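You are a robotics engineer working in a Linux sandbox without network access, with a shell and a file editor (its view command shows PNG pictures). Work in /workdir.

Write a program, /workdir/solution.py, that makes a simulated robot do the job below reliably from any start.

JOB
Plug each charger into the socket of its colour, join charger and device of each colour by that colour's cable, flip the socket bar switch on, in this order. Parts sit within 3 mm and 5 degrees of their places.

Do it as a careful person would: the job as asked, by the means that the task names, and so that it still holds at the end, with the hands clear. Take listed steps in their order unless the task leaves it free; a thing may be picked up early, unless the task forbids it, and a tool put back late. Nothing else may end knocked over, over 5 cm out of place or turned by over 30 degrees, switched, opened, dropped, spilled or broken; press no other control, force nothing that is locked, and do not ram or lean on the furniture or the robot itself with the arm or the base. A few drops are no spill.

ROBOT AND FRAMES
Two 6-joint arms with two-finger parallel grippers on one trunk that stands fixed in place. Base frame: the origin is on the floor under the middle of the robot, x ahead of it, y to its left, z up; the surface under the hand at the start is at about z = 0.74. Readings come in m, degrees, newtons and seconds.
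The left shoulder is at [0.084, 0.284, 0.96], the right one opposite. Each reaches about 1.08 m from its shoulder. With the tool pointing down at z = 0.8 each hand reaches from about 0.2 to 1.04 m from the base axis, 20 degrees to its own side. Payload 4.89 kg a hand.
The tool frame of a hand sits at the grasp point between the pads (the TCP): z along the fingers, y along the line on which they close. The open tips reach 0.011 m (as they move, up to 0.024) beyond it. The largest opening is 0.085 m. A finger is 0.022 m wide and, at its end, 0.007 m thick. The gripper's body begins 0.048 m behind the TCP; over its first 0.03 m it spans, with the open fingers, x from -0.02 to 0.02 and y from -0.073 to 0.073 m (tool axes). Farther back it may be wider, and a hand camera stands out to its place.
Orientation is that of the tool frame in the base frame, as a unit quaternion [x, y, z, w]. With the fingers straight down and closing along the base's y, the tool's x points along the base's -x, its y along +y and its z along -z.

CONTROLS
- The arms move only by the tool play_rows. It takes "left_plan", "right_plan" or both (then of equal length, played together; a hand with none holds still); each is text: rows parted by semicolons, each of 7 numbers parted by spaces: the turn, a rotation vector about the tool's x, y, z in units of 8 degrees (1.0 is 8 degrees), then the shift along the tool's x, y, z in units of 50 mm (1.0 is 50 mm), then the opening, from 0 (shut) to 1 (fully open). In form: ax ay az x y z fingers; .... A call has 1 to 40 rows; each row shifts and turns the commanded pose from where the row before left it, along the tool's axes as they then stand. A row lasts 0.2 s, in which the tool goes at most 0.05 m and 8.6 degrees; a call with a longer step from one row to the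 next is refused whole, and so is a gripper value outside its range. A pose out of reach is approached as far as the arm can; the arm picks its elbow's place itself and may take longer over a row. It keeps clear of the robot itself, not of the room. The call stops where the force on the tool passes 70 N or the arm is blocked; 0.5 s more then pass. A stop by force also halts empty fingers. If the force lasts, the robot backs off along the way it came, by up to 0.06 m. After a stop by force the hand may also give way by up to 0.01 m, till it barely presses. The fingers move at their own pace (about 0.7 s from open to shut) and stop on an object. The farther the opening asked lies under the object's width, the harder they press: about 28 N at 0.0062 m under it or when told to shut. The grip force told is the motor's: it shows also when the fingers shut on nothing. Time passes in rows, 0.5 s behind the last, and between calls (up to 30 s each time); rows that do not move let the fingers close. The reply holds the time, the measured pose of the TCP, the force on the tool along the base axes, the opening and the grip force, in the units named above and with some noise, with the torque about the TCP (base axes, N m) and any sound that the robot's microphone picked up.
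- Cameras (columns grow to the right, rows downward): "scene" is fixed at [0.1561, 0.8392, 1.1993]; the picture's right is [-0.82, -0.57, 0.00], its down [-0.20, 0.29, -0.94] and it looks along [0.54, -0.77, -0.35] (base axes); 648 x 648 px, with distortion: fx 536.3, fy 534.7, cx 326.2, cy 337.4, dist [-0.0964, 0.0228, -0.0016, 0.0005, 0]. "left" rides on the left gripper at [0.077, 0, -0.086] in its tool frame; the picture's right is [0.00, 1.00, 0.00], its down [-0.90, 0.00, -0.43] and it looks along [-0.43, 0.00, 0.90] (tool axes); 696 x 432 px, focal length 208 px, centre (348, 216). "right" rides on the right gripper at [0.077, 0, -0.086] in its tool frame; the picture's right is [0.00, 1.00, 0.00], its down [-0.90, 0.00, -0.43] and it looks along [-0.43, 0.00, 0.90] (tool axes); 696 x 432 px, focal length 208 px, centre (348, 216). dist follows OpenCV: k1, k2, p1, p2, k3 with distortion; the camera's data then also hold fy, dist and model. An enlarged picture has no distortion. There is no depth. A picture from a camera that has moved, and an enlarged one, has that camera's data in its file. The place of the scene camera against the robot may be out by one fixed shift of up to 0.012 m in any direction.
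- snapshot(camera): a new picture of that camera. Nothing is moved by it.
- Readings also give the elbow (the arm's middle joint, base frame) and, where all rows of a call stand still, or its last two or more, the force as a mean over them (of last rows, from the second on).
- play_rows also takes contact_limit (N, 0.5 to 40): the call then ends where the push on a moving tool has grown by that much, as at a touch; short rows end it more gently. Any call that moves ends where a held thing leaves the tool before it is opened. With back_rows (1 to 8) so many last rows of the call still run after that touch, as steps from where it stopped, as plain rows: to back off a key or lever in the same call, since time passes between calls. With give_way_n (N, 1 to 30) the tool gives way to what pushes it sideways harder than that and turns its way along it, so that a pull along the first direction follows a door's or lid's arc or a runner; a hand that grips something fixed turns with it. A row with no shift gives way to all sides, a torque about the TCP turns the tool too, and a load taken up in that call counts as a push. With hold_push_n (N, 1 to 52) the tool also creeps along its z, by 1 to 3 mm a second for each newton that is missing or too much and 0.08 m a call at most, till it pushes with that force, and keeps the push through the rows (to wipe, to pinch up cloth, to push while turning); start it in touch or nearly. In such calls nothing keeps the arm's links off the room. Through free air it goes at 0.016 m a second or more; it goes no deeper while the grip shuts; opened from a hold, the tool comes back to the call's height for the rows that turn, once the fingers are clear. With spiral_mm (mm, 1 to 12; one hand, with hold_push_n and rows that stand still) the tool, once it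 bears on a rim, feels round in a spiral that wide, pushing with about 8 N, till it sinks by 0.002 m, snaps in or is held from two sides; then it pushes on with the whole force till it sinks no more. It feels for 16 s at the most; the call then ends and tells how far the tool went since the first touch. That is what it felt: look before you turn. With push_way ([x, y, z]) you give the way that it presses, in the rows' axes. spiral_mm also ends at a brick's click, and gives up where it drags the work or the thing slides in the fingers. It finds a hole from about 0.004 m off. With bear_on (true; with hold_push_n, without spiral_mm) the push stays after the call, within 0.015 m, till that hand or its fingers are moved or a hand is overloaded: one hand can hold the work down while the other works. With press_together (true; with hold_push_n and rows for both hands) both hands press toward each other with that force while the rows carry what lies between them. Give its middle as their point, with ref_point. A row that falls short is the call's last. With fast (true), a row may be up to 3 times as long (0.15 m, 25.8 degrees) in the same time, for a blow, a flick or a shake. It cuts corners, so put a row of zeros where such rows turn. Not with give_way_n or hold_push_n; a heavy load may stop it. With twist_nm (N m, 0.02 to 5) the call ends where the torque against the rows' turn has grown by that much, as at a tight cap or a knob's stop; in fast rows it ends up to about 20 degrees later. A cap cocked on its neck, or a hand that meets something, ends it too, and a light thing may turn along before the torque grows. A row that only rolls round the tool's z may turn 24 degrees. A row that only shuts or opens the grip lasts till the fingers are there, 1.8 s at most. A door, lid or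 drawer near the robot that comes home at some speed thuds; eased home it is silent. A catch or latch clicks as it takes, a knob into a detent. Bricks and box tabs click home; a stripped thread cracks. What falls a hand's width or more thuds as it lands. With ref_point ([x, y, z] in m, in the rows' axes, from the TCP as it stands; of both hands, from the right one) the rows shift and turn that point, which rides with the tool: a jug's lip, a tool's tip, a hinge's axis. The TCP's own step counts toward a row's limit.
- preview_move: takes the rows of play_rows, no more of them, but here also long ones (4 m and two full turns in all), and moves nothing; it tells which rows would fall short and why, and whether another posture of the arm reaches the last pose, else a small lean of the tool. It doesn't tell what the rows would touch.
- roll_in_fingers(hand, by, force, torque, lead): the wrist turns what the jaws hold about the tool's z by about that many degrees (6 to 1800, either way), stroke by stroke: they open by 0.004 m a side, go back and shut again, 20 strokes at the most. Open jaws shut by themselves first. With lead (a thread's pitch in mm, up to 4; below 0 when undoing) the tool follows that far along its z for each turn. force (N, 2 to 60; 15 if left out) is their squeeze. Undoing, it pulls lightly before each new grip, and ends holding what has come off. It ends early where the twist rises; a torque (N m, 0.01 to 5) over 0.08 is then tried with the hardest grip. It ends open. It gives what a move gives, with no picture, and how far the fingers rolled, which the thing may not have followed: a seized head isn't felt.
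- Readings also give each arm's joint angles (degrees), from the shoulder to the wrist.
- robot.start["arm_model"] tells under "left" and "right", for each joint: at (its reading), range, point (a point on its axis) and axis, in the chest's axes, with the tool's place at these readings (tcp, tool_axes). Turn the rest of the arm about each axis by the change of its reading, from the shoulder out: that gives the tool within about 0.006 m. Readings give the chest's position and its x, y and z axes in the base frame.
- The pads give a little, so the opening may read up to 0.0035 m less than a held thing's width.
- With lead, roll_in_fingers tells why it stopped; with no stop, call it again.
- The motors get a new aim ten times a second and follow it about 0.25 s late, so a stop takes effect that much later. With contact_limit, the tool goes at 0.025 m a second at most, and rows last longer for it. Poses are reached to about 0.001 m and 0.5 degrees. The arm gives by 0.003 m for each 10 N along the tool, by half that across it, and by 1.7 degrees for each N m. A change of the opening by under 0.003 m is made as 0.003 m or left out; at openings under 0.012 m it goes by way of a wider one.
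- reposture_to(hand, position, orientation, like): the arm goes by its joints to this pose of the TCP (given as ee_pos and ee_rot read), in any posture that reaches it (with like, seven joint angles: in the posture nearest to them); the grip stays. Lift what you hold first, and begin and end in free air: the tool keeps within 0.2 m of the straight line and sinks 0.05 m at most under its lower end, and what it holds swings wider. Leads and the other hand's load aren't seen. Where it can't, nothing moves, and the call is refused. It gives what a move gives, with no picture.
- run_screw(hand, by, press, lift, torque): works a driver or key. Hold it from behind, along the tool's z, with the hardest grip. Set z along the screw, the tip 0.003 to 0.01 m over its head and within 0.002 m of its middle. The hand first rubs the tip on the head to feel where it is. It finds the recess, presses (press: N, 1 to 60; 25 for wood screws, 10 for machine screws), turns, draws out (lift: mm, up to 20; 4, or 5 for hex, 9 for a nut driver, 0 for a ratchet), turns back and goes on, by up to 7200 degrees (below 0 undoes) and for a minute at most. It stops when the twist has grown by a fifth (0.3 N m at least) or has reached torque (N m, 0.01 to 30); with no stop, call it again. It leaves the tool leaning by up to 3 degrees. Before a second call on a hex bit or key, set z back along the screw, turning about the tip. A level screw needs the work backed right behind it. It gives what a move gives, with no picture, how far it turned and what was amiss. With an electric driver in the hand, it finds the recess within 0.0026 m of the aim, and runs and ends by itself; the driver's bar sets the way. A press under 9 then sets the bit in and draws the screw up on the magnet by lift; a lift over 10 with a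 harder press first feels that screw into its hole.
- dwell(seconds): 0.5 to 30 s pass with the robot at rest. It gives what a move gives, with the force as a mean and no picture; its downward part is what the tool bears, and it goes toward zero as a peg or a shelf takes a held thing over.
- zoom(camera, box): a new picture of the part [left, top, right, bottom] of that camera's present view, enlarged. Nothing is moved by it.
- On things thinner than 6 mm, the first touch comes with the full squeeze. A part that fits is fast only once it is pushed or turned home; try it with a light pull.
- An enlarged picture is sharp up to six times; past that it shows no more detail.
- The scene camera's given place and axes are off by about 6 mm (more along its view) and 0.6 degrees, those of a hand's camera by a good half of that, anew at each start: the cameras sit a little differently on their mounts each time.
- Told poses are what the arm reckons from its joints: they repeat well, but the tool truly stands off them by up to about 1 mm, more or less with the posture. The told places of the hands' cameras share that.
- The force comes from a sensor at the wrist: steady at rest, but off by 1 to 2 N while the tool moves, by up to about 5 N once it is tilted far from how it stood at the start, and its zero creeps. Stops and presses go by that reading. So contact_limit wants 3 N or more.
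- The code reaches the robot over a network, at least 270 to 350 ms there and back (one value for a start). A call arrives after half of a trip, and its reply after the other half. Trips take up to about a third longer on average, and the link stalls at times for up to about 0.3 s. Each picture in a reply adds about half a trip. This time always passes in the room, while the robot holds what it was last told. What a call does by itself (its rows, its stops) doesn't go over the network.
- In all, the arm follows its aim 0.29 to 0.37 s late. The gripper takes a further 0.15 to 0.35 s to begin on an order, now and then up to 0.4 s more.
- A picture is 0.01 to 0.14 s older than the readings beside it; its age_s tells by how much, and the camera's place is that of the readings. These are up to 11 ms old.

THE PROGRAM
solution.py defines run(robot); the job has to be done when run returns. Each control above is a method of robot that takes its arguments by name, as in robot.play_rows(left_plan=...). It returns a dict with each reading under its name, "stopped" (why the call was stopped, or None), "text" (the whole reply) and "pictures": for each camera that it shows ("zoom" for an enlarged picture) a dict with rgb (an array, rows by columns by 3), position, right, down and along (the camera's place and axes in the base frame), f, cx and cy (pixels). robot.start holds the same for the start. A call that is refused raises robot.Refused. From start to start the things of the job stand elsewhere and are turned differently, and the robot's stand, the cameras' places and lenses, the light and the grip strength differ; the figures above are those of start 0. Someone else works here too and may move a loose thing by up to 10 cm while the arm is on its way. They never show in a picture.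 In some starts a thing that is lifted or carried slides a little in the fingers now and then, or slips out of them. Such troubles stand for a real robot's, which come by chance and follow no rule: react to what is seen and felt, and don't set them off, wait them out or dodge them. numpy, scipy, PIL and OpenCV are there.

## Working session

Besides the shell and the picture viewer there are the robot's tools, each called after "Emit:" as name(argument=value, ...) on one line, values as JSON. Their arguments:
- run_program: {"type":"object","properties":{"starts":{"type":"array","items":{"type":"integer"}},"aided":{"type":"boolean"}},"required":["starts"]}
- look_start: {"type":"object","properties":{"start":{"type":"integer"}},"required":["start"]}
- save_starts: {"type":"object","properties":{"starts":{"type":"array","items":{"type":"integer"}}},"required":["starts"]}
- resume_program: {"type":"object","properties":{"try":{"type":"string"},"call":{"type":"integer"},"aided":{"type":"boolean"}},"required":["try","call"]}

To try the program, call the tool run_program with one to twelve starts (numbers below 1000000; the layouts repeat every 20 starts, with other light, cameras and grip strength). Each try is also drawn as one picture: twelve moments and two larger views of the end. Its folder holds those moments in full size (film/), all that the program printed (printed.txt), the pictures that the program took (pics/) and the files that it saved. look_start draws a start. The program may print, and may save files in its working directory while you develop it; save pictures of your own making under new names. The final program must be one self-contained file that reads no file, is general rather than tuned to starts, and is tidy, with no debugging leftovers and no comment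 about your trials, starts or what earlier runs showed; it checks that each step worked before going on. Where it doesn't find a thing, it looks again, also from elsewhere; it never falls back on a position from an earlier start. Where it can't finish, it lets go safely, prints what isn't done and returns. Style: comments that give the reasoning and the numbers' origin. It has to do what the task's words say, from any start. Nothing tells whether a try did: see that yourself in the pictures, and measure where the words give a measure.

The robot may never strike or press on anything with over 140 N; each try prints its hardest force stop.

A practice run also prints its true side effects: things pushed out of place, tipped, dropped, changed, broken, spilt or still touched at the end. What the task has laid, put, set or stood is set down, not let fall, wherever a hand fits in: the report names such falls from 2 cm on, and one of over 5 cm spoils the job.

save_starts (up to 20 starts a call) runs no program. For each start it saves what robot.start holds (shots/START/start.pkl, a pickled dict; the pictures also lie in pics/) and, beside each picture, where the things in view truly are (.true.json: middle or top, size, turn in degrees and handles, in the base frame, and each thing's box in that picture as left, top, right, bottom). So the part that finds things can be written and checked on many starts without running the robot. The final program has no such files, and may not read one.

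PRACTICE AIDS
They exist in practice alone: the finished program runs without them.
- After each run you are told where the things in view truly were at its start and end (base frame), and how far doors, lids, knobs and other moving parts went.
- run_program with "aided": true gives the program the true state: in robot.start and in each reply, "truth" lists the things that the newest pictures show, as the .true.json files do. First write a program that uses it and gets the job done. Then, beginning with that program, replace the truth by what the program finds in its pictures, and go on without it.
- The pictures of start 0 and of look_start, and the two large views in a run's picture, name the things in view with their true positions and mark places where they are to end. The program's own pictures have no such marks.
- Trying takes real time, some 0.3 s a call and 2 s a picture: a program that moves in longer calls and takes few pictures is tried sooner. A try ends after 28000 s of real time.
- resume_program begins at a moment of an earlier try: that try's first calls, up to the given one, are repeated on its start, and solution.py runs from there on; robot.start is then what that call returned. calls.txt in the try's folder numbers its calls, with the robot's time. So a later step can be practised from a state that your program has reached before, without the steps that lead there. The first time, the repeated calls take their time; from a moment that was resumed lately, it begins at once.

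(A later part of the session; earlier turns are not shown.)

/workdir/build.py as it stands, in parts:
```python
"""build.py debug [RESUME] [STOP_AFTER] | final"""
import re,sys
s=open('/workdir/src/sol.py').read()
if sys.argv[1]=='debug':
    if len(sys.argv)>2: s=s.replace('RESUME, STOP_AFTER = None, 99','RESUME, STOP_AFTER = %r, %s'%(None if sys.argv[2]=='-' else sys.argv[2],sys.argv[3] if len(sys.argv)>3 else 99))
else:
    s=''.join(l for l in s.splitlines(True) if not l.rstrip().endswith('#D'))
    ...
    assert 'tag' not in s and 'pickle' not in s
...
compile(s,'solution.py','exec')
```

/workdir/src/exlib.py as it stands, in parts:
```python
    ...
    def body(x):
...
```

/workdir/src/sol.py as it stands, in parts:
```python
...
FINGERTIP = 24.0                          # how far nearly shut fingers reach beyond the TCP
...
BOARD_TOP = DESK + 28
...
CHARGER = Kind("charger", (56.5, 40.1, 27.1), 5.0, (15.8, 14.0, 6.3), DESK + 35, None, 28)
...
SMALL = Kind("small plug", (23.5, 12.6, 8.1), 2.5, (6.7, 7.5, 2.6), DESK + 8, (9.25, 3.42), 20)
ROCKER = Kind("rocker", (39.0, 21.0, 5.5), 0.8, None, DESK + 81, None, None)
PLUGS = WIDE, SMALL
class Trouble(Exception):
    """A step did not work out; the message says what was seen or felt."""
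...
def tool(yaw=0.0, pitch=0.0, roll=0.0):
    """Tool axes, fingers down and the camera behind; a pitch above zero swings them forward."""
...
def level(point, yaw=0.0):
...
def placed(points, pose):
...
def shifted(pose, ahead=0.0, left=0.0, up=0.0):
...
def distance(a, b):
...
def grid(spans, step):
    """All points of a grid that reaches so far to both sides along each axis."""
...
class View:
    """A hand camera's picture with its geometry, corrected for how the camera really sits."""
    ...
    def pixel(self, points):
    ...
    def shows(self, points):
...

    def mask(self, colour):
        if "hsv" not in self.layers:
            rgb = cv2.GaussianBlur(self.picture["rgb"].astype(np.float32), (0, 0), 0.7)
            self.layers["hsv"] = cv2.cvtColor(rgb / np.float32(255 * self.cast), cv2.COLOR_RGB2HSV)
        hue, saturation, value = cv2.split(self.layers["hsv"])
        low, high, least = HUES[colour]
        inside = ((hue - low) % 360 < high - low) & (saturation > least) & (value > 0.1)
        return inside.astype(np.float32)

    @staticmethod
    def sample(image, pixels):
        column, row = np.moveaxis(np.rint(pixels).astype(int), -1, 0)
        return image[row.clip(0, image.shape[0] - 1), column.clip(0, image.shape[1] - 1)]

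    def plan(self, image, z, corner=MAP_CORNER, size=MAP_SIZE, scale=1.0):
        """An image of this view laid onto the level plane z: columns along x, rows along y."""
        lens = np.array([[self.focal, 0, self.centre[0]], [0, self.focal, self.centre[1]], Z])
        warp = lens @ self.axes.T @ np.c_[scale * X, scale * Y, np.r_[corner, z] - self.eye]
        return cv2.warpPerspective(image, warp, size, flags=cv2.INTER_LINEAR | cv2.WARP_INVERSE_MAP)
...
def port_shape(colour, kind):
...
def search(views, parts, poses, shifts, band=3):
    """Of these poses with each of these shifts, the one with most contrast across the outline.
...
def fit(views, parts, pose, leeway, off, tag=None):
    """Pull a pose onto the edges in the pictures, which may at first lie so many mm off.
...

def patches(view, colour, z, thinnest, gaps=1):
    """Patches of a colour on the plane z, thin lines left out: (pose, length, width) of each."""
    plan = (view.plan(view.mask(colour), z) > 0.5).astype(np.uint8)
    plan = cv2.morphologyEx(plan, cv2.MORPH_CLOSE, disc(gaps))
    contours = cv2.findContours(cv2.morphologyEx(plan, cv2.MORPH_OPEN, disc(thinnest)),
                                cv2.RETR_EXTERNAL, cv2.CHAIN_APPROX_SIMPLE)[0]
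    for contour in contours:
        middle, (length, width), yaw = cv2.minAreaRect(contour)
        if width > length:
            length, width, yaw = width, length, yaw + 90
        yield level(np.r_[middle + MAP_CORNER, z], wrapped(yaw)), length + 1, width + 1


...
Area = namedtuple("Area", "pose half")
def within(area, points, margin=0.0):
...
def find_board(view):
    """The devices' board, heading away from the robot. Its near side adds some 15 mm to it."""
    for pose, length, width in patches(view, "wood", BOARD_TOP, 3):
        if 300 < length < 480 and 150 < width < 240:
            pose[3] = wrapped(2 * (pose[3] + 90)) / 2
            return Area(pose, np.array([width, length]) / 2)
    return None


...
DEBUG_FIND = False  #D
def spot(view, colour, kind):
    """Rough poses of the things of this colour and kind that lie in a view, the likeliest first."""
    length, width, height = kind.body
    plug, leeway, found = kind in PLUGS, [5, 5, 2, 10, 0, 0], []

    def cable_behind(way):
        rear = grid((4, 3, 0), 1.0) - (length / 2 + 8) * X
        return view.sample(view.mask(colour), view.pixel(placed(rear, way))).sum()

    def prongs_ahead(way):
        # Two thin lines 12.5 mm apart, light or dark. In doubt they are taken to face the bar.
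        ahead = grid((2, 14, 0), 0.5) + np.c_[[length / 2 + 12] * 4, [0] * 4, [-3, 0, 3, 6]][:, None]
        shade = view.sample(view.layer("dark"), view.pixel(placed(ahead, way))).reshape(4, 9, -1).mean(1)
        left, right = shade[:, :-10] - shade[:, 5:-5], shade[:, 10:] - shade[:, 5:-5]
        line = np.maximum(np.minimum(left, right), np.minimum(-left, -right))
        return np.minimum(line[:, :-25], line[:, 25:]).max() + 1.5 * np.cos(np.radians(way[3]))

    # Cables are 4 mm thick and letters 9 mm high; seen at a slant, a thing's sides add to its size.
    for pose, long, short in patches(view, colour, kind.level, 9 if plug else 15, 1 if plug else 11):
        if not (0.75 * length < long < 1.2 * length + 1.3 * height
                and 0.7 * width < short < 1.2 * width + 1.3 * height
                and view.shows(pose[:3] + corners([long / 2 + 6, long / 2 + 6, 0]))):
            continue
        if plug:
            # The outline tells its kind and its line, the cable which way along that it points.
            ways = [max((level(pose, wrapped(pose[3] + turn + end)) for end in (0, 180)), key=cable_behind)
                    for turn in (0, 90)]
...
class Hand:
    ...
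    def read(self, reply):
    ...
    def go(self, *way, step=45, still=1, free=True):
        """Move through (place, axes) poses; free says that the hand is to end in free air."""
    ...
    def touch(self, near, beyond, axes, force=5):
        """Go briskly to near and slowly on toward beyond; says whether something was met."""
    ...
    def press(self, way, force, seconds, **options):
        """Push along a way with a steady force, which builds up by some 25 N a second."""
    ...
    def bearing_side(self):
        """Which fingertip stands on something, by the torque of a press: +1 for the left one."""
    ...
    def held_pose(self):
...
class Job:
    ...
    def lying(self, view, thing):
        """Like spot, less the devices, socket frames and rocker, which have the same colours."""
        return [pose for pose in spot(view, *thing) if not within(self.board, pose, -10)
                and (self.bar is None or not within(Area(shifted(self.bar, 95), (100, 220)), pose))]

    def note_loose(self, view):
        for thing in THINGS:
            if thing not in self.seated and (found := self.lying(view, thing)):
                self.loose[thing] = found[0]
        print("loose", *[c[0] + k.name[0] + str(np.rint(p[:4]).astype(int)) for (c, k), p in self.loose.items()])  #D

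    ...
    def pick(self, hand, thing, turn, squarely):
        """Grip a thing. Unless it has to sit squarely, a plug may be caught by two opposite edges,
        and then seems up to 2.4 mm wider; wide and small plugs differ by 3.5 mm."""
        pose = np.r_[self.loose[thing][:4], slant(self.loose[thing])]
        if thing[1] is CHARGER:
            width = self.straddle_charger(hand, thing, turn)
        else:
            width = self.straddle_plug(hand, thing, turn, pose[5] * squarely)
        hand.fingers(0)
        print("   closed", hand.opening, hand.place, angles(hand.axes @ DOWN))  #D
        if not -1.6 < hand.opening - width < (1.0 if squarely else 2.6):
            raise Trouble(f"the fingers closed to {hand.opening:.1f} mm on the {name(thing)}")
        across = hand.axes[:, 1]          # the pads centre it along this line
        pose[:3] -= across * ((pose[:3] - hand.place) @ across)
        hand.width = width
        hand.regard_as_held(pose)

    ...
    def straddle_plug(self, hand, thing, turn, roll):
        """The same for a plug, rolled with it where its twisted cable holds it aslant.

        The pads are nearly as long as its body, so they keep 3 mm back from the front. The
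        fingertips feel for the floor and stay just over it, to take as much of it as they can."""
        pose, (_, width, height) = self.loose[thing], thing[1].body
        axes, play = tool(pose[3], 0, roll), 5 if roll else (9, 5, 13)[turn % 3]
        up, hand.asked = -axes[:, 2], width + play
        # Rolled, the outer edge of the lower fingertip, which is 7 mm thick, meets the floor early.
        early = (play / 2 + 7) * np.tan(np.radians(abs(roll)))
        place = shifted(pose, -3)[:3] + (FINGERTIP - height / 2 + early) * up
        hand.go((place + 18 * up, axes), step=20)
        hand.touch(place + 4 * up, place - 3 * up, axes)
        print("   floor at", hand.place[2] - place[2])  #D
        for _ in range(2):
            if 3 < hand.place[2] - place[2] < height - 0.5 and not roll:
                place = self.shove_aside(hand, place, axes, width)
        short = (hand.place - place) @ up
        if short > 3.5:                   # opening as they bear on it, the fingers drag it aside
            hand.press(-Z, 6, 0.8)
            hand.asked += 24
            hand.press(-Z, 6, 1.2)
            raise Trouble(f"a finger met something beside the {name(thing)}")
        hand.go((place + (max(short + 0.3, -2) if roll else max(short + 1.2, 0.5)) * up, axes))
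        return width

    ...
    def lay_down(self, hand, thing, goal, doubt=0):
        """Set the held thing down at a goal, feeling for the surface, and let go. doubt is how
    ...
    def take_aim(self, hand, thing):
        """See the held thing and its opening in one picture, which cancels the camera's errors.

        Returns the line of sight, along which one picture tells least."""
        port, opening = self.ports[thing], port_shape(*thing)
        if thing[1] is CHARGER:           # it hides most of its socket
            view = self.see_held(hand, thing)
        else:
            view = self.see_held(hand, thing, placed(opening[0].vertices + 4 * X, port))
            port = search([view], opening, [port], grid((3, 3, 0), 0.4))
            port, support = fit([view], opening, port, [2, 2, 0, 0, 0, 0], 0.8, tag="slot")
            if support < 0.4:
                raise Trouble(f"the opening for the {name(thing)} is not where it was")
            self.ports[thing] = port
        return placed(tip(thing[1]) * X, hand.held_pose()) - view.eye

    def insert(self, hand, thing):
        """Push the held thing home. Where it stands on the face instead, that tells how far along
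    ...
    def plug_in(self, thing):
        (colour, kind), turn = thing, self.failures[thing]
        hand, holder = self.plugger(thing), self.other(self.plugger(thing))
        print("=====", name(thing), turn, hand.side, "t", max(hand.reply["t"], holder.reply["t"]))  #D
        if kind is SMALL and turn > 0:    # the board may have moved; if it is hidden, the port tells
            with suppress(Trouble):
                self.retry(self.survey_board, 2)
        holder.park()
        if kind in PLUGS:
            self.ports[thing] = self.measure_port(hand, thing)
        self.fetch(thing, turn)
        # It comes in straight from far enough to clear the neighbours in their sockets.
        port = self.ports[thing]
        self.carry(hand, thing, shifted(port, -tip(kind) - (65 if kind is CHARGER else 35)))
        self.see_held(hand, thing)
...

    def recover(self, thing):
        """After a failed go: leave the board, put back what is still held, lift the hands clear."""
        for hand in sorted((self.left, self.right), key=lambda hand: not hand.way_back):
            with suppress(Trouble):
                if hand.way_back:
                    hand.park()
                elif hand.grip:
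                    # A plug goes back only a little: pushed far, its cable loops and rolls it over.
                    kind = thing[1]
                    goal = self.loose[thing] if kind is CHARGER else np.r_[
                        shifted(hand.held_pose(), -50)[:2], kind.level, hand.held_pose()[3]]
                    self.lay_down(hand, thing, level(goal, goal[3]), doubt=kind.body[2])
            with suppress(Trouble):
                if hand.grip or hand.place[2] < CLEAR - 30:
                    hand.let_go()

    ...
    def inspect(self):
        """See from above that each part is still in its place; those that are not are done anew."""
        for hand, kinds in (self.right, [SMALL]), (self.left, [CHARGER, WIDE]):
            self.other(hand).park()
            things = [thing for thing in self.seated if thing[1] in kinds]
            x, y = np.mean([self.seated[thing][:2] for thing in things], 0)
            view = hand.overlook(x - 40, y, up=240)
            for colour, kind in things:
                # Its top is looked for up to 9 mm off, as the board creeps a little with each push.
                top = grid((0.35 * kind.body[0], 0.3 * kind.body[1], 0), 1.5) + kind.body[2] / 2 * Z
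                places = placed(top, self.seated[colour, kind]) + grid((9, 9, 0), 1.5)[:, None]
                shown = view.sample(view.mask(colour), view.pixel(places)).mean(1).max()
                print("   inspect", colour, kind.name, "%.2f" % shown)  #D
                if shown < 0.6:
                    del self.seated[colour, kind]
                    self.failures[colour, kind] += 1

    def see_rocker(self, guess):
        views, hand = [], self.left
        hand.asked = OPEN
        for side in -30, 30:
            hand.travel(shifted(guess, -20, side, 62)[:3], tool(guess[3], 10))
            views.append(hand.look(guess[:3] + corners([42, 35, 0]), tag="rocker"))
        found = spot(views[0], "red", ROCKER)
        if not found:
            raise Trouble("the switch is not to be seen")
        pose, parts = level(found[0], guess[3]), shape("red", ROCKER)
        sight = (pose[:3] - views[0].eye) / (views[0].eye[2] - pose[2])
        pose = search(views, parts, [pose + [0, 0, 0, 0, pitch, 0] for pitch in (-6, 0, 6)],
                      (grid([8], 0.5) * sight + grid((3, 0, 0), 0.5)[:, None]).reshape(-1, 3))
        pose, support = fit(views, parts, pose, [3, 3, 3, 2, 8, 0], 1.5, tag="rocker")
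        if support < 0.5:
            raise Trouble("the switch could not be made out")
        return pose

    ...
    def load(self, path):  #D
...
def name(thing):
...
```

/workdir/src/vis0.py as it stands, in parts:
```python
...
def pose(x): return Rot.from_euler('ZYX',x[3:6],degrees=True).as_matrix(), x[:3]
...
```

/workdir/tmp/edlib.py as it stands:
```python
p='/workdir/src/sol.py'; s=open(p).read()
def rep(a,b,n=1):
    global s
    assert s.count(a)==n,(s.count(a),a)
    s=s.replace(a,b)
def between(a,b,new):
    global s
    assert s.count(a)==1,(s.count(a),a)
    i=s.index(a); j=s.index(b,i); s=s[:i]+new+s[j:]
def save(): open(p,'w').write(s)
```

```bash
cd /workdir && cp src/sol.py src/sol_024.py && cd tmp && cat > ed40.py <<'E'
from edlib import *
rep('''    def mask(self, colour):
        if "hsv"''','''    def mask(self, colour, glare=False):
        """Where a colour shows. glare takes in overexposed pixels, which keep but a tinge of it."""
        if "hsv"''')
rep('''        inside = ((hue - low) % 360 < high - low) & (saturation > least) & (value > 0.1)
        return inside.astype(np.float32)
''','''        coloured = (saturation > least) | (glare & (saturation > 0.1) & (value > 0.95))
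        return (((hue - low) % 360 < high - low) & coloured & (value > 0.1)).astype(np.float32)
''')
rep('''def patches(view, colour, z, thinnest, gaps=1):
    """Patches of a colour on the plane z, thin lines left out: (pose, length, width) of each."""
    plan = (view.plan(view.mask(colour), z) > 0.5).astype(np.uint8)
''','''def patches(view, mask, z, thinnest, gaps=1):
    """Patches of a mask on the plane z, thin lines left out: (pose, length, width) of each."""
    plan = (view.plan(mask, z) > 0.5).astype(np.uint8)
''')
rep('patches(view, "wood", BOARD_TOP, 3)','patches(view, view.mask("wood"), BOARD_TOP, 3)')
rep('def spot(view, colour, kind):','def spot(view, colour, kind, glare=False):')
rep('''    plug, leeway, found = kind in PLUGS, [5, 5, 2, 10, 0, 0], []
''','''    plug, mask, leeway, found = kind in PLUGS, view.mask(colour, glare), [5, 5, 2, 10, 0, 0], []
''')
rep('return view.sample(view.mask(colour), view.pixel(placed(rear, way))).sum()','return view.sample(mask, view.pixel(placed(rear, way))).sum()')
rep('patches(view, colour, kind.level,','patches(view, mask, kind.level,')
between('''        return [pose for pose in spot(view, *thing) if not within''','''    def note_loose''','''        fixtures = [Area(shifted(self.board.pose, 40), self.board.half + [30, -10])]
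        if self.bar is not None:
            fixtures.append(Area(shifted(self.bar, 95), (100, 220)))
        for glare in False, True:         # sunlit desk passes for glare, so that comes second
            found = [pose for pose in spot(view, *thing, glare)
                     if not any(within(area, pose) for area in fixtures)]
            if found:
                break
        return found

''')
rep('view.sample(view.mask(colour), view.pixel(places)).mean(1).max()','view.sample(view.mask(colour, glare=True), view.pixel(places)).mean(1).max()')
rep('''found = spot(views[0], "red", ROCKER)
''','''found = spot(views[0], "red", ROCKER) or spot(views[0], "red", ROCKER, glare=True)
''')
rep('''            width = self.straddle_plug(hand, thing, turn, pose[5] * squarely)
''','''            # A round plug's roll is hard to see, so at every other go a slight one counts as none.
            pose[5] *= turn % 2 or abs(pose[5]) > 16
            width = self.straddle_plug(hand, thing, turn, pose[5] * squarely)
''')
between('''        pose, (_, width, height) = self.loose[thing], thing[1].body
        axes, play''','''    @staticmethod
    def see_held''','''        pose, (_, width, height) = shifted(self.loose[thing], -3), thing[1].body
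        pose[2] = np.clip(thing[1].level, pose[2], pose[2] + 3.5)     # pictures may put it that low
        axes, play = tool(pose[3], 0, roll), 5 if roll else (7, 5, 12)[turn % 3]
        up, hand.asked = -axes[:, 2], width + play
        # Rolled, the outer edge of the lower fingertip, which is 7 mm thick, meets the floor early.
        early = (play / 2 + 7) * np.tan(np.radians(abs(roll)))
        place = pose[:3] + (FINGERTIP - height / 2 + early) * up
        hand.go((place + 18 * up, axes), step=20)
        hand.touch(place + 4 * up, place - 6 * up, axes)
        print("   floor at", hand.place[2] - place[2])  #D
        # From 6 mm up, a finger is twice as thick, and stands on a rim or a plug 3 mm early. That
        # will do for a grip. Standing higher, the fingers close loosely and shove the plug clear.
        for least, most, shove in (1.5, height + 1, 0), (3.6, height - 1, 8), (3.6, height - 1, 8):
            if least < hand.place[2] - place[2] < most and not roll:
                above = np.r_[place[:2], hand.place[2] + 0.6]
                aside = -shove * hand.bearing_side() * axes[:, 1] if shove else 0
                place, hand.asked = place + aside, width + 2
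                hand.go((above, axes), still=4)
                hand.go((above + aside, axes), step=3)
                hand.touch(above + aside, place - 6 * Z, axes)
                print("   floor at", hand.place[2] - place[2], "aside", aside)  #D
        short = (hand.place - place) @ up
        if short > 3.6:                   # opening as they bear on it, the fingers drag it aside
            hand.press(-Z, 6, 0.8)
            hand.asked += 24
            hand.press(-Z, 6, 1.2)
            raise Trouble(f"a finger met something beside the {name(thing)}")
        hand.go((place + (short + (0.3 if roll or short > 1.5 else 1.2)) * up, axes))
        return width

''')
between('''        port, opening = self.ports[thing], port_shape(*thing)
        if thing[1] is CHARGER:           # it hides''','''            if support < 0.4:''','''        port, opening = self.ports[thing], port_shape(*thing)
        if thing[1] is CHARGER:           # it hides most of its socket
            view = self.see_held(hand, thing)
        else:
            # Picking up a plug beside the board may have pushed that away by a finger's thickness.
            away = 5 * (thing[1] is SMALL)
            view = self.see_held(hand, thing, placed(opening[0].vertices + (4 + 2 * away) * X, port))
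            port = search([view], opening, [shifted(port, away)], grid((3 + away, 3, 0), 0.4))
            port, support = fit([view], opening, port, [2, 2, 0, 0, 0, 0], 0.8, tag="slot")
''')
between('''                    # A plug goes back only a little''','''            with suppress(Trouble):
                if hand.grip or''','''                    self.put_back(hand, thing)
''')
rep('''    def recover(self, thing):''','''    def put_back(self, hand, thing):
        """A charger goes back where it lay. A plug goes back only a little, clear of the other
        plugs: pushed far, its cable loops and rolls it over."""
        goal, kind, held = self.loose.pop(thing), thing[1], hand.held_pose()
        if kind in PLUGS:
            goals = [shifted(held, -50, side, kind.level - held[2]) for side in (0, 45, -45)]
            goal = max(goals, key=lambda goal: min([45, *(distance(goal, p) for p in self.loose.values())]))
        self.lay_down(hand, thing, level(goal, goal[3]), doubt=kind.body[2])

    def recover(self, thing):''')
save()
E
python3 ed40.py && cd .. && cat > t20.py <<'E'
import sys,pickle,glob,re,numpy as np
sys.path.insert(0,'src'); import sol
from sol import *
# wide vs narrow slot search on logged pictures; glare on start 53
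n=0
for d in sorted(glob.glob('runs/02[34]_*')):
    L=pickle.load(open(d+'/log.pkl','rb'))
    for b in open(d+'/printed.txt').read().split('=====')[1:]:
        h=b.split()
        if h[1]!='small': continue
        port=None
        for l in b.splitlines():
            m=re.match(r'\s*fit (\d+) (port|slot) \[([^\]]*)\] (\S+)',l)
            if not m: continue
            p=np.array(m[3].split(),float); p[4:]=0
            if m[2]=='slot':
                e=L[int(m[1])-1]; v=View(e['pic'],e['offset'],e['mount'],e['cast']); op=port_shape(h[0],SMALL)
                q=search([v],op,[shifted(port,5)],grid((8,3,0),0.4)); q,s=fit([v],op,q,[2,2,0,0,0,0],0.8); n+=1
                if np.linalg.norm(q[:2]-p[:2])>0.4 or s<0.7: print(d[5:],m[1],h[0],'old',(p-port)[:2],m[4],'new',(q-port)[:2],'%.2f'%s)
            port=p
print(n)
L=pickle.load(open('runs/024_start53/log.pkl','rb'))
for k in 15,24,29,34,39,44,46:
    e=L[k]; v=View(e['pic'],e['offset'],e['mount'],e['cast']); print(k,spot(v,'yellow',CHARGER,True))
E
python3 t20.py
```

```text
024_start43 63 green old [ 0.1 -1.8] 0.44 new [ 3.7 -1. ] 1.00
024_start54 88 yellow old [-2.9 -2.3] 0.44 new [ 6.2 -0.4] 0.55
024_start54 89 yellow old [ 2.3 -2. ] 0.31 new [ 2.3 -2. ] 0.31
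104
15 [array([611.6, 310.9, 756. ,   3.1,   0. ,   0. ])]
24 [array([611.4, 310.9, 755.6,   3.1,   0. ,   0. ])]
29 [array([611.5, 310.6, 756.3,   3.1,   0. ,   0. ])]
34 [array([611.7, 310.9, 755.9,   3.1,   0. ,   0. ])]
39 [array([611.8, 310.9, 755.7,   3.1,   0. ,   0. ])]
44 [array([ 794.5, -282.6,  775. ,   91.1,    0. ,    0. ]), array([612. , 299.7, 776.9,   3.2,   0. ,   0. ])]
46 [array([612.3, 301.7, 775.5,   3.3,   0. ,   0. ])]
```

```bash
cd /workdir/tmp && cat > ed41.py <<'E'
from edlib import *
between('''        pose, (_, width, height) = shifted(self.loose[thing], -3)''','''    @staticmethod
    def see_held''','''        pose, (_, width, height) = self.loose[thing], thing[1].body
        axes, play = tool(pose[3], 0, roll), 5 if roll else (7, 5, 12)[turn % 3]
        up, hand.asked = -axes[:, 2], width + play
        # Rolled, the outer edge of the lower fingertip, which is 7 mm thick, meets the floor early.
        early = (play / 2 + 7) * np.tan(np.radians(abs(roll)))
        place = shifted(pose, -3)[:3] + (FINGERTIP - height / 2 + early) * up

        def over_floor():                 # pictures may put a plug in its tray 3.5 mm too low
            return (hand.place - place) @ up - np.clip(thing[1].level - pose[2], 0, 3.5)

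        hand.go((place + 18 * up, axes), step=20)
        hand.touch(place + 4 * up, place - 3 * up, axes)
        print("   floor at", over_floor())  #D
        # From 6 mm up, a finger is twice as thick, so it meets a rim or a plug 3 mm over the floor.
        # That will do for a grip. Higher up, the fingers close loosely and shove the plug clear.
        for least, most, shove in (1.5, height + 1, 0), (3.6, height - 1, 8), (3.6, height - 1, 8):
            if least < over_floor() < most and not roll:
                above = np.r_[place[:2], hand.place[2] + 0.6]
                aside = -shove * hand.bearing_side() * axes[:, 1] if shove else 0
                place, hand.asked = place + aside, width + 2
                hand.go((above, axes), still=4)
                hand.go((above + aside, axes), step=3)
                hand.touch(above + aside, place - 3 * Z, axes)
                print("   floor at", over_floor(), "aside", aside)  #D
        if over_floor() > 3.6:            # opening as they bear on it, the fingers drag it aside
            hand.press(-Z, 6, 0.8)
            hand.asked += 24
            hand.press(-Z, 6, 1.2)
            raise Trouble(f"a finger met something beside the {name(thing)}")
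        # Reaching below a plug, the fingertips would catch on the board in front of its port.
        rise = (hand.place - place) @ up + (0.3 if roll or over_floor() > 1.5 else 1.2)
        hand.go((place + max(rise, -2 if roll else 0.5) * up, axes))
        return width

''')
save()
E
python3 ed41.py && cd .. && python3 build.py debug && python3 mock.py 0 0 | grep -v "^\.\.\." | tail -3; grep -n -E " 58[0-9]\.[0-9]" runs/024_start54/calls.txt | head -4; ls runs/024_start54/state_5*
```

```text
middles [700. 200.] [ 685. -130.]
board Area(pose=array([778., -86., 768.,   0.,   0.,   0.]), half=array([ 92.5, 196. ])) [701.  57. 778.   0.   0.   0.] [ 701. -228.  778.    0.    0.    0.] [ 701. -133.  778.    0.    0.    0.] [701. -38. 778.   0.   0.   0.] 5838
284:284 581.2 s play_rows
285:285 583.1 s play_rows
286:286 584.6 s play_rows
287:287 587.7 s play_rows
runs/024_start54/state_516.9.pkl
runs/024_start54/state_584.6.pklTraceback (most recent call last):
  File "/workdir/mock.py", line 49, in <module>
    run(r); print(r.calls)
    ~~~^^^
  File "/workdir/src/sol.py", line 1399, in run
    job.work()
    ~~~~~~~~^^
  File "/workdir/src/sol.py", line 1368, in work
    self.get_bearings()
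    ~~~~~~~~~~~~~~~~~^^
  File "/workdir/src/sol.py", line 821, in get_bearings
    self.retry(self.survey_board)
    ~~~~~~~~~~^^^^^^^^^^^^^^^^^^^
  File "/workdir/src/sol.py", line 829, in retry
    return step(turn)
  File "/workdir/src/sol.py", line 854, in survey_board
    self.note_loose(view)
    ~~~~~~~~~~~~~~~^^^^^^
  File "/workdir/src/sol.py", line 883, in note_loose
    if thing not in self.seated and (found := self.lying(view, thing)):
                                              ~~~~~~~~~~^^^^^^^^^^^^^
  File "/workdir/src/sol.py", line 875, in lying
    found = [pose for pose in spot(view, *thing, glare)
                              ~~~~^^^^^^^^^^^^^^^^^^^^^
TypeError: <lambda>() takes 3 positional arguments but 4 were given
```

```bash
cd /workdir && grep -n "spot" mock.py | cut -c1-200 && sed -i 's/sol.spot=lambda \([a-z]*\),\([a-z]*\),\([a-z]*\):/sol.spot=lambda \1,\2,\3,glare=False:/; s/spot=lambda \([a-z]*\),\([a-z]*\),\([a-z]*\):/spot=lambda \1,\2,\3,glare=False:/' mock.py && python3 mock.py 0 0 2>&1| grep -v "^\.\.\." | tail -3; python3 build.py debug /workdir/runs/024_start54/state_584.6.pkl
```

```text
44:sol.spot=lambda v,c,k:[level(W[c,k],W[c,k][3])]
    shown = view.sample(view.mask(colour, glare=True), view.pixel(places)).mean(1).max()
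                        ~~~~~~~~~^^^^^^^^^^^^^^^^^^^^
TypeError: <lambda>() got an unexpected keyword argument 'glare'
```

Emit:
resume_program(try="024_start54", call=286)

```text
start 54: the program ran to its end; ended at 833 s after 121 calls; force stops 0; side effects: none; picture: runs/026_start54/film.png
truly, at the start (base frame, m): red charger middle [0.776, 0.351, 0.775], turned 171.0 degrees; green charger middle [0.764, 0.272, 0.775], turned 171.0 degrees; yellow charger middle [0.682, 0.366, 0.775], turned 171.0 degrees; purple charger middle [0.67, 0.286, 0.775], turned 171.0 degrees; red cable middle [0.734, -0.02, 0.746]; red wide plug middle [0.714, 0.144, 0.748], turned 91.0 degrees; red small plug middle [0.754, 0.143, 0.748], turned 88.0 degrees; green cable middle [0.65, -0.02, 0.746]; green wide plug middle [0.63, 0.144, 0.748], turned 91.0 degrees; green small plug middle [0.67, 0.143, 0.748], turned 87.0 degrees; yellow cable middle [0.734, -0.39, 0.746]; yellow wide plug middle [0.714, -0.226, 0.748], turned 91.0 degrees; yellow small plug middle [0.754, -0.227, 0.748], turned 89.0 degrees; purple cable middle [0.65, -0.39, 0.746]; purple wide plug middle [0.63, -0.226, 0.748], turned 91.0 degrees; purple small plug middle [0.67, -0.227, 0.748], turned 89.0 degrees
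truly, at the end (base frame, m): red charger middle [0.895, 0.412, 0.781], turned -21.0 degrees; green charger middle [0.895, 0.26, 0.782], turned -65.0 degrees; yellow charger middle [0.895, 0.184, 0.781], turned -14.0 degrees; purple charger middle [0.895, 0.336, 0.782], turned -64.0 degrees; red cable middle [0.691, 0.254, 0.763]; red wide plug middle [0.848, 0.412, 0.78], turned -22.0 degrees; red small plug middle [0.793, 0.058, 0.775], turned -2.0 degrees; green cable middle [0.708, 0.078, 0.76]; green wide plug middle [0.848, 0.26, 0.781], turned 30.0 degrees; green small plug middle [0.793, -0.132, 0.775], turned 51.0 degrees; yellow cable middle [0.7, -0.036, 0.766]; yellow wide plug middle [0.848, 0.183, 0.781], turned 29.0 degrees; yellow small plug middle [0.792, -0.226, 0.782], turned 1.0 degrees; purple cable middle [0.688, 0.144, 0.763]; purple wide plug middle [0.848, 0.336, 0.781], turned -29.0 degrees; purple small plug middle [0.794, -0.037, 0.785], turned -7.0 degrees
ne, as far along as the tool got"]
   fit 28 rocker [938.1 297.7 821.2   0.1  -7.1   0. ] 0.98
   missed left [ 330.  420. 1010.] [-0.4 -0.3 -2.1]
END True 12 832.4 {} 
..........................................................................................................................................................................................................................................................................................................................................................................................................................................................................................................................................................................................................................................................................................................................................................................................................................................................................................................................................................................................................................................................................................................................................................................................................................................................................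................................................................................................................................................................................................................................................................................................................................................................................................................................................................................................................................................................................................................................................................................................................................................................................................................................................................................................................................................................................................................................................................................................................................................
```

```bash
cd /workdir && sed -i 's/mask=lambda \([a-z,]*\):/mask=lambda \1,glare=False:/' mock.py && python3 mock.py 0 0 2>&1| grep -v "^\.\.\." | tail -2; python3 build.py debug
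```

```text
END True 12 618.0 {} 
275
```

Emit:
run_program(starts=[61,64,69,72,77,79,80,71,73,74,62,65])

```text
start 61: the program ran to its end; ended at 841 s after 393 calls; force stops 0; side effects: none; picture: runs/027_start61/film.png
truly, at the start (base frame, m): red charger middle [0.669, 0.333, 0.775], turned 171.0 degrees; green charger middle [0.657, 0.254, 0.775], turned 171.0 degrees; yellow charger middle [0.575, 0.348, 0.775], turned 171.0 degrees; purple charger middle [0.563, 0.269, 0.775], turned 171.0 degrees; red cable middle [0.634, -0.02, 0.746]; red wide plug middle [0.614, 0.144, 0.748], turned 91.0 degrees; red small plug middle [0.654, 0.143, 0.748], turned 88.0 degrees; green cable middle [0.55, -0.02, 0.746]; green wide plug middle [0.53, 0.144, 0.748], turned 91.0 degrees; green small plug middle [0.57, 0.143, 0.748], turned 87.0 degrees; yellow cable middle [0.634, -0.39, 0.746]; yellow wide plug middle [0.614, -0.226, 0.748], turned 91.0 degrees; yellow small plug middle [0.654, -0.227, 0.748], turned 89.0 degrees; purple cable middle [0.55, -0.39, 0.746]; purple wide plug middle [0.53, -0.226, 0.748], turned 91.0 degrees; purple small plug middle [0.57, -0.227, 0.748], turned 89.0 degrees
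truly, at the end (base frame, m): red charger middle [0.795, 0.412, 0.781], turned -33.0 degrees; green charger middle [0.795, 0.26, 0.781], turned 1.0 degrees; yellow charger middle [0.795, 0.184, 0.782], turned -38.0 degrees; purple charger middle [0.795, 0.336, 0.781], turned -13.0 degrees; red cable middle [0.617, 0.233, 0.764]; red wide plug middle [0.748, 0.412, 0.78], turned -35.0 degrees; red small plug middle [0.701, 0.055, 0.775], turned -22.0 degrees; green cable middle [0.617, 0.105, 0.765]; green wide plug middle [0.748, 0.26, 0.781], turned 16.0 degrees; green small plug middle [0.698, -0.132, 0.775], turned 11.0 degrees; yellow cable middle [0.605, -0.042, 0.767]; yellow wide plug middle [0.748, 0.184, 0.781], turned -4.0 degrees; yellow small plug middle [0.693, -0.227, 0.782], turned -10.0 degrees; purple cable middle [0.59, 0.15, 0.765]; purple wide plug middle [0.748, 0.336, 0.781], turned -72.0 degrees; purple small plug middle [0.701, -0.038, 0.785], turned -17.0 degrees
 asked; the commanded pose now lies on the row's line, as far along as the tool got"]
   fit 101 rocker [838.9 298.1 821.4   0.2  -6.7   0. ] 0.99
END True 12 840.4 {} 
.......................................................................................................................................................................................................................................................................................................................................................................................................................................................................................................................................................................................................................................................................................................................................................................................................................................................................................................................................................................................................................................................................................................................................................................................................................................................................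...................................................................................................................................................................................................................................................................................................................................................................................................................................................................................................................................................................................................................................................................................................................................................................................................................................................................................................................................................................................................................................................................................................................................................

start 64: the program ran to its end; ended at 804 s after 399 calls; force stops 0; side effects: none; picture: runs/027_start64/film.png
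truly, at the start (base frame, m): red charger middle [0.693, 0.362, 0.775], turned -172.0 degrees; green charger middle [0.704, 0.283, 0.775], turned -172.0 degrees; yellow charger middle [0.599, 0.35, 0.775], turned -172.0 degrees; purple charger middle [0.61, 0.27, 0.775], turned -172.0 degrees; red cable middle [0.634, -0.02, 0.746]; red wide plug middle [0.614, 0.144, 0.748], turned 91.0 degrees; red small plug middle [0.654, 0.143, 0.748], turned 88.0 degrees; green cable middle [0.55, -0.02, 0.746]; green wide plug middle [0.53, 0.144, 0.748], turned 91.0 degrees; green small plug middle [0.57, 0.143, 0.748], turned 87.0 degrees; yellow cable middle [0.634, -0.39, 0.746]; yellow wide plug middle [0.614, -0.226, 0.748], turned 91.0 degrees; yellow small plug middle [0.654, -0.227, 0.748], turned 89.0 degrees; purple cable middle [0.55, -0.39, 0.746]; purple wide plug middle [0.53, -0.226, 0.748], turned 91.0 degrees; purple small plug middle [0.57, -0.227, 0.748], turned 89.0 degrees
truly, at the end (base frame, m): red charger middle [0.795, 0.412, 0.781], turned -50.0 degrees; green charger middle [0.795, 0.26, 0.782], turned -82.0 degrees; yellow charger middle [0.795, 0.184, 0.781], turned 0.0 degrees; purple charger middle [0.795, 0.336, 0.782], turned 74.0 degrees; red cable middle [0.607, 0.236, 0.765]; red wide plug middle [0.748, 0.412, 0.781], turned 1.0 degrees; red small plug middle [0.706, 0.063, 0.775], turned 12.0 degrees; green cable middle [0.616, 0.11, 0.766]; green wide plug middle [0.748, 0.26, 0.782], turned -81.0 degrees; green small plug middle [0.701, -0.125, 0.775], turned 70.0 degrees; yellow cable middle [0.599, -0.027, 0.762]; yellow wide plug middle [0.748, 0.184, 0.781], turned -20.0 degrees; yellow small plug middle [0.697, -0.22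, 0.782], turned 3.0 degrees; purple cable middle [0.59, 0.151, 0.765]; purple wide plug middle [0.748, 0.336, 0.781], turned -66.0 degrees; purple small plug middle [0.704, -0.031, 0.785], turned 7.0 degrees
 asked; the commanded pose now lies on the row's line, as far along as the tool got"]
   fit 101 rocker [838.9 298.4 822.7  -0.   -6.5   0. ] 0.98
END True 12 804.2 {} 
......................................................................................................................................................................................................................................................................................................................................................................................................................................................................................................................................................................................................................................................................................................................................................................................................................................................................................................................................................................................................................................................................................................................................................................................................................................................................................................................................................................................................................................................................................................................................................................................................................................................................................................................................................................................................................................................................................................................................................................................................................................................................................................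....................................................................................................................................................................................................................................................................................................................

start 69: the program ran to its end; ended at 915 s after 408 calls; force stops 0; side effects: none; picture: runs/027_start69/film.png
truly, at the start (base frame, m): red charger middle [0.737, 0.348, 0.775], turned 176.0 degrees; green charger middle [0.732, 0.269, 0.775], turned 176.0 degrees; yellow charger middle [0.642, 0.354, 0.775], turned 176.0 degrees; purple charger middle [0.637, 0.275, 0.775], turned 176.0 degrees; red cable middle [0.684, -0.02, 0.746]; red wide plug middle [0.664, 0.144, 0.748], turned 91.0 degrees; red small plug middle [0.704, 0.143, 0.748], turned 88.0 degrees; green cable middle [0.6, -0.02, 0.746]; green wide plug middle [0.58, 0.144, 0.748], turned 91.0 degrees; green small plug middle [0.62, 0.143, 0.748], turned 87.0 degrees; yellow cable middle [0.684, -0.39, 0.746]; yellow wide plug middle [0.664, -0.226, 0.748], turned 91.0 degrees; yellow small plug middle [0.704, -0.227, 0.748], turned 89.0 degrees; purple cable middle [0.6, -0.39, 0.746]; purple wide plug middle [0.58, -0.226, 0.748], turned 91.0 degrees; purple small plug middle [0.62, -0.227, 0.748], turned 89.0 degrees
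truly, at the end (base frame, m): red charger middle [0.845, 0.412, 0.781], turned -12.0 degrees; green charger middle [0.845, 0.26, 0.782], turned 74.0 degrees; yellow charger middle [0.845, 0.184, 0.782], turned -64.0 degrees; purple charger middle [0.845, 0.336, 0.782], turned -71.0 degrees; red cable middle [0.641, 0.253, 0.762]; red wide plug middle [0.798, 0.412, 0.779], turned -4.0 degrees; red small plug middle [0.74, 0.056, 0.775], turned 1.0 degrees; green cable middle [0.655, 0.083, 0.762]; green wide plug middle [0.798, 0.26, 0.782], turned 96.0 degrees; green small plug middle [0.746, -0.134, 0.775], turned 82.0 degrees; yellow cable middle [0.653, -0.037, 0.767]; yellow wide plug middle [0.798, 0.184, 0.782], turned 108.0 degrees; yellow small plug middle [0.747, -0.228, 0.782], turned 27.0 degrees; purple cable middle [0.639, 0.141, 0.764]; purple wide plug middle [0.798, 0.336, 0.781], turned -36.0 degrees; purple small plug middle [0.744, -0.04, 0.785], turned 32.0 degrees
 asked; the commanded pose now lies on the row's line, as far along as the tool got"]
   fit 103 rocker [887.2 297.9 820.6  -0.2  -6.    0. ] 0.98
END True 12 914.5 {} 
.........................................................................................................................................................................................................................................................................................................................................................................................................................................................................................................................................................................................................................................................................................................................................................................................................................................................................................................................................................................................................................................................................................................................................................................................................................................................................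.................................................................................................................................................................................................................................................................................................................................................................................................................................................................................................................................................................................................................................................................................................................................................................................................................................................................................................................................................................................................................................................................................................................................................

start 72: the program ran to its end; ended at 799 s after 399 calls; force stops 0; side effects: none; picture: runs/027_start72/film.png
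truly, at the start (base frame, m): red charger middle [0.776, 0.308, 0.775], turned 174.0 degrees; green charger middle [0.768, 0.229, 0.775], turned 174.0 degrees; yellow charger middle [0.682, 0.318, 0.775], turned 174.0 degrees; purple charger middle [0.673, 0.239, 0.775], turned 174.0 degrees; red cable middle [0.684, -0.07, 0.746]; red wide plug middle [0.664, 0.094, 0.748], turned 91.0 degrees; red small plug middle [0.704, 0.093, 0.748], turned 88.0 degrees; green cable middle [0.6, -0.07, 0.746]; green wide plug middle [0.58, 0.094, 0.748], turned 91.0 degrees; green small plug middle [0.62, 0.093, 0.748], turned 87.0 degrees; yellow cable middle [0.677, -0.446, 0.746]; yellow wide plug middle [0.665, -0.281, 0.748], turned 88.0 degrees; yellow small plug middle [0.705, -0.284, 0.748], turned 86.0 degrees; purple cable middle [0.593, -0.442, 0.746]; purple wide plug middle [0.581, -0.277, 0.748], turned 88.0 degrees; purple small plug middle [0.621, -0.28, 0.748], turned 86.0 degrees
truly, at the end (base frame, m): red charger middle [0.845, 0.362, 0.782], turned -6.0 degrees; green charger middle [0.845, 0.21, 0.782], turned -80.0 degrees; yellow charger middle [0.845, 0.134, 0.781], turned -1.0 degrees; purple charger middle [0.845, 0.286, 0.782], turned -63.0 degrees; red cable middle [0.661, 0.18, 0.763]; red wide plug middle [0.798, 0.362, 0.782], turned -75.0 degrees; red small plug middle [0.755, 0.002, 0.775], turned -2.0 degrees; green cable middle [0.668, 0.049, 0.765]; green wide plug middle [0.798, 0.21, 0.782], turned -88.0 degrees; green small plug middle [0.752, -0.187, 0.775], turned 5.0 degrees; yellow cable middle [0.655, -0.086, 0.766]; yellow wide plug middle [0.798, 0.134, 0.781], turned -29.0 degrees; yellow small plug middle [0.752, -0.282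, 0.782], turned 10.0 degrees; purple cable middle [0.643, 0.094, 0.766]; purple wide plug middle [0.798, 0.286, 0.782], turned -165.0 degrees; purple small plug middle [0.754, -0.094, 0.785], turned 0.0 degrees
e, as far along as the tool got"]
   fit 101 rocker [890.4 248.4 821.4  -0.1  -6.3   0. ] 0.97
   missed left [ 330.  420. 1010.] [ 0.  -1.2 -1.9]
END True 12 798.7 {} 
...................................................................................................................................................................................................................................................................................................................................................................................................................................................................................................................................................................................................................................................................................................................................................................................................................................................................................................................................................................................................................................................................................................................................................................................................................................................................................................................................................................................................................................................................................................................................................................................................................................................................................................................................................................................................................................................................................................................................................................................................................................................................................................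.......................................................................................................................................................................................................................................................................................................................

start 77: the program ran to its end; ended at 733 s after 382 calls; force stops 0; side effects: none; picture: runs/027_start77/film.png
truly, at the start (base frame, m): red charger middle [0.718, 0.359, 0.775], turned 170.0 degrees; green charger middle [0.705, 0.28, 0.775], turned 170.0 degrees; yellow charger middle [0.624, 0.375, 0.775], turned 170.0 degrees; purple charger middle [0.611, 0.296, 0.775], turned 170.0 degrees; red cable middle [0.634, -0.02, 0.746]; red wide plug middle [0.614, 0.144, 0.748], turned 91.0 degrees; red small plug middle [0.654, 0.143, 0.748], turned 88.0 degrees; green cable middle [0.55, -0.02, 0.746]; green wide plug middle [0.53, 0.144, 0.748], turned 91.0 degrees; green small plug middle [0.57, 0.143, 0.748], turned 87.0 degrees; yellow cable middle [0.634, -0.39, 0.746]; yellow wide plug middle [0.614, -0.226, 0.748], turned 91.0 degrees; yellow small plug middle [0.654, -0.227, 0.748], turned 89.0 degrees; purple cable middle [0.55, -0.39, 0.746]; purple wide plug middle [0.53, -0.226, 0.748], turned 91.0 degrees; purple small plug middle [0.57, -0.227, 0.748], turned 89.0 degrees
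truly, at the end (base frame, m): red charger middle [0.795, 0.412, 0.781], turned 0.0 degrees; green charger middle [0.795, 0.26, 0.782], turned 28.0 degrees; yellow charger middle [0.795, 0.184, 0.781], turned 33.0 degrees; purple charger middle [0.795, 0.336, 0.781], turned 1.0 degrees; red cable middle [0.59, 0.253, 0.761]; red wide plug middle [0.748, 0.412, 0.78], turned 1.0 degrees; red small plug middle [0.688, 0.056, 0.775], turned 9.0 degrees; green cable middle [0.602, 0.088, 0.761]; green wide plug middle [0.748, 0.26, 0.781], turned -27.0 degrees; green small plug middle [0.69, -0.132, 0.776], turned 151.0 degrees; yellow cable middle [0.598, -0.033, 0.766]; yellow wide plug middle [0.748, 0.183, 0.781], turned -18.0 degrees; yellow small plug middle [0.691, -0.226, 0.782], turned 2.0 degrees; purple cable middle [0.587, 0.141, 0.763]; purple wide plug middle [0.748, 0.336, 0.78], turned 1.0 degrees; purple small plug middle [0.69, -0.039, 0.785], turned 18.0 degrees
s asked; the commanded pose now lies on the row's line, as far along as the tool got"]
   fit 99 rocker [839.1 297.6 824.1  -0.1  -6.6   0. ] 0.97
END True 12 732.8 {} 
...................................................................................................................................................................................................................................................................................................................................................................................................................................................................................................................................................................................................................................................................................................................................................................................................................................................................................................................................................................................................................................................................................................................................................................................................................................................................................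.......................................................................................................................................................................................................................................................................................................................................................................................................................................................................................................................................................................................................................................................................................................................................................................................................................................................................................................................................................................................................................................................................................................................................

start 79: the program ran to its end; ended at 834 s after 396 calls; force stops 0; side effects: none; picture: runs/027_start79/film.png
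truly, at the start (base frame, m): red charger middle [0.698, 0.342, 0.775], turned -178.0 degrees; green charger middle [0.7, 0.262, 0.775], turned -178.0 degrees; yellow charger middle [0.603, 0.339, 0.775], turned -178.0 degrees; purple charger middle [0.605, 0.259, 0.775], turned -178.0 degrees; red cable middle [0.634, -0.02, 0.746]; red wide plug middle [0.614, 0.144, 0.748], turned 91.0 degrees; red small plug middle [0.654, 0.143, 0.748], turned 88.0 degrees; green cable middle [0.55, -0.02, 0.746]; green wide plug middle [0.53, 0.144, 0.748], turned 91.0 degrees; green small plug middle [0.57, 0.143, 0.748], turned 87.0 degrees; yellow cable middle [0.634, -0.39, 0.746]; yellow wide plug middle [0.614, -0.226, 0.748], turned 91.0 degrees; yellow small plug middle [0.654, -0.227, 0.748], turned 89.0 degrees; purple cable middle [0.55, -0.39, 0.746]; purple wide plug middle [0.53, -0.226, 0.748], turned 91.0 degrees; purple small plug middle [0.57, -0.227, 0.748], turned 89.0 degrees
truly, at the end (base frame, m): red charger middle [0.795, 0.412, 0.781], turned 1.0 degrees; green charger middle [0.795, 0.26, 0.781], turned 0.0 degrees; yellow charger middle [0.795, 0.184, 0.781], turned -6.0 degrees; purple charger middle [0.795, 0.336, 0.782], turned -55.0 degrees; red cable middle [0.592, 0.252, 0.763]; red wide plug middle [0.748, 0.412, 0.781], turned -15.0 degrees; red small plug middle [0.691, 0.054, 0.775], turned 1.0 degrees; green cable middle [0.605, 0.079, 0.762]; green wide plug middle [0.748, 0.26, 0.781], turned -2.0 degrees; green small plug middle [0.697, -0.135, 0.775], turned -54.0 degrees; yellow cable middle [0.604, -0.04, 0.766]; yellow wide plug middle [0.748, 0.184, 0.78], turned -4.0 degrees; yellow small plug middle [0.698, -0.229,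 0.782], turned -27.0 degrees; purple cable middle [0.59, 0.14, 0.764]; purple wide plug middle [0.748, 0.336, 0.781], turned -64.0 degrees; purple small plug middle [0.694, -0.041, 0.785], turned 6.0 degrees
 asked; the commanded pose now lies on the row's line, as far along as the tool got"]
   fit 101 rocker [838.2 297.7 821.2  -0.1  -6.8   0. ] 0.97
END True 12 833.6 {} 
......................................................................................................................................................................................................................................................................................................................................................................................................................................................................................................................................................................................................................................................................................................................................................................................................................................................................................................................................................................................................................................................................................................................................................................................................................................................................................................................................................................................................................................................................................................................................................................................................................................................................................................................................................................................................................................................................................................................................................................................................................................................................................................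....................................................................................................................................................................................................................................................................................................................

start 80: the program ran to its end; ended at 877 s after 420 calls; force stops 0; side effects: none; picture: runs/027_start80/film.png
truly, at the start (base frame, m): red charger middle [0.675, 0.34, 0.775], turned 170.0 degrees; green charger middle [0.661, 0.261, 0.775], turned 170.0 degrees; yellow charger middle [0.582, 0.357, 0.775], turned 170.0 degrees; purple charger middle [0.567, 0.279, 0.775], turned 170.0 degrees; red cable middle [0.634, -0.02, 0.746]; red wide plug middle [0.614, 0.144, 0.748], turned 91.0 degrees; red small plug middle [0.654, 0.143, 0.748], turned 88.0 degrees; green cable middle [0.55, -0.02, 0.746]; green wide plug middle [0.53, 0.144, 0.748], turned 91.0 degrees; green small plug middle [0.57, 0.143, 0.748], turned 87.0 degrees; yellow cable middle [0.634, -0.39, 0.746]; yellow wide plug middle [0.614, -0.226, 0.748], turned 91.0 degrees; yellow small plug middle [0.654, -0.227, 0.748], turned 89.0 degrees; purple cable middle [0.55, -0.39, 0.746]; purple wide plug middle [0.53, -0.226, 0.748], turned 91.0 degrees; purple small plug middle [0.57, -0.227, 0.748], turned 89.0 degrees
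truly, at the end (base frame, m): red charger middle [0.795, 0.412, 0.781], turned -34.0 degrees; green charger middle [0.795, 0.26, 0.782], turned -78.0 degrees; yellow charger middle [0.795, 0.184, 0.782], turned 78.0 degrees; purple charger middle [0.795, 0.336, 0.781], turned -3.0 degrees; red cable middle [0.592, 0.252, 0.763]; red wide plug middle [0.748, 0.412, 0.781], turned -13.0 degrees; red small plug middle [0.696, 0.057, 0.775], turned -1.0 degrees; green cable middle [0.604, 0.082, 0.761]; green wide plug middle [0.748, 0.26, 0.781], turned -79.0 degrees; green small plug middle [0.697, -0.132, 0.775], turned 66.0 degrees; yellow cable middle [0.606, -0.043, 0.767]; yellow wide plug middle [0.748, 0.184, 0.781], turned -17.0 degrees; yellow small plug middle [0.696, -0.226, 0.782], turned 2.0 degrees; purple cable middle [0.59, 0.143, 0.764]; purple wide plug middle [0.748, 0.336, 0.781], turned -15.0 degrees; purple small plug middle [0.697, -0.038, 0.785], turned 28.0 degrees
anded pose now lies on the row's line, as far along as the tool got"]
   fit 107 rocker [837.3 298.1 820.9  -0.1  -6.    0. ] 0.95
END True 12 876.4 {'red charger': 1} 
.......................................................................................................................................................................................................................................................................................................................................................................................................................................................................................................................................................................................................................................................................................................................................................................................................................................................................................................................................................................................................................................................................................................................................................................................................................................................................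...................................................................................................................................................................................................................................................................................................................................................................................................................................................................................................................................................................................................................................................................................................................................................................................................................................................................................................................................................................................................................................................................................................................................................

start 71: the program ran to its end; ended at 848 s after 422 calls; force stops 1, the hardest at 70 N; side effects: none; picture: runs/027_start71/film.png
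truly, at the start (base frame, m): red charger middle [0.729, 0.357, 0.775], turned 175.0 degrees; green charger middle [0.721, 0.277, 0.775], turned 175.0 degrees; yellow charger middle [0.634, 0.365, 0.775], turned 175.0 degrees; purple charger middle [0.627, 0.286, 0.775], turned 175.0 degrees; red cable middle [0.684, -0.02, 0.746]; red wide plug middle [0.664, 0.144, 0.748], turned 91.0 degrees; red small plug middle [0.704, 0.143, 0.748], turned 88.0 degrees; green cable middle [0.6, -0.02, 0.746]; green wide plug middle [0.58, 0.144, 0.748], turned 91.0 degrees; green small plug middle [0.62, 0.143, 0.748], turned 87.0 degrees; yellow cable middle [0.684, -0.39, 0.746]; yellow wide plug middle [0.664, -0.226, 0.748], turned 91.0 degrees; yellow small plug middle [0.704, -0.227, 0.748], turned 89.0 degrees; purple cable middle [0.6, -0.39, 0.746]; purple wide plug middle [0.58, -0.226, 0.748], turned 91.0 degrees; purple small plug middle [0.62, -0.227, 0.748], turned 89.0 degrees
truly, at the end (base frame, m): red charger middle [0.845, 0.412, 0.781], turned 0.0 degrees; green charger middle [0.845, 0.26, 0.782], turned -69.0 degrees; yellow charger middle [0.845, 0.184, 0.781], turned -16.0 degrees; purple charger middle [0.845, 0.336, 0.781], turned -2.0 degrees; red cable middle [0.643, 0.252, 0.763]; red wide plug middle [0.798, 0.412, 0.779], turned -1.0 degrees; red small plug middle [0.747, 0.057, 0.775], turned 0.0 degrees; green cable middle [0.655, 0.089, 0.762]; green wide plug middle [0.798, 0.26, 0.781], turned -16.0 degrees; green small plug middle [0.746, -0.131, 0.775], turned 23.0 degrees; yellow cable middle [0.65, -0.034, 0.765]; yellow wide plug middle [0.798, 0.184, 0.78], turned 3.0 degrees; yellow small plug middle [0.745, -0.225, 0.782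], turned 6.0 degrees; purple cable middle [0.639, 0.143, 0.764]; purple wide plug middle [0.798, 0.336, 0.781], turned 3.0 degrees; purple small plug middle [0.747, -0.037, 0.785], turned 32.0 degrees
 asked; the commanded pose now lies on the row's line, as far along as the tool got"]
   fit 107 rocker [889.  297.  822.9  -0.1  -7.    0. ] 0.99
END True 12 848.4 {} 
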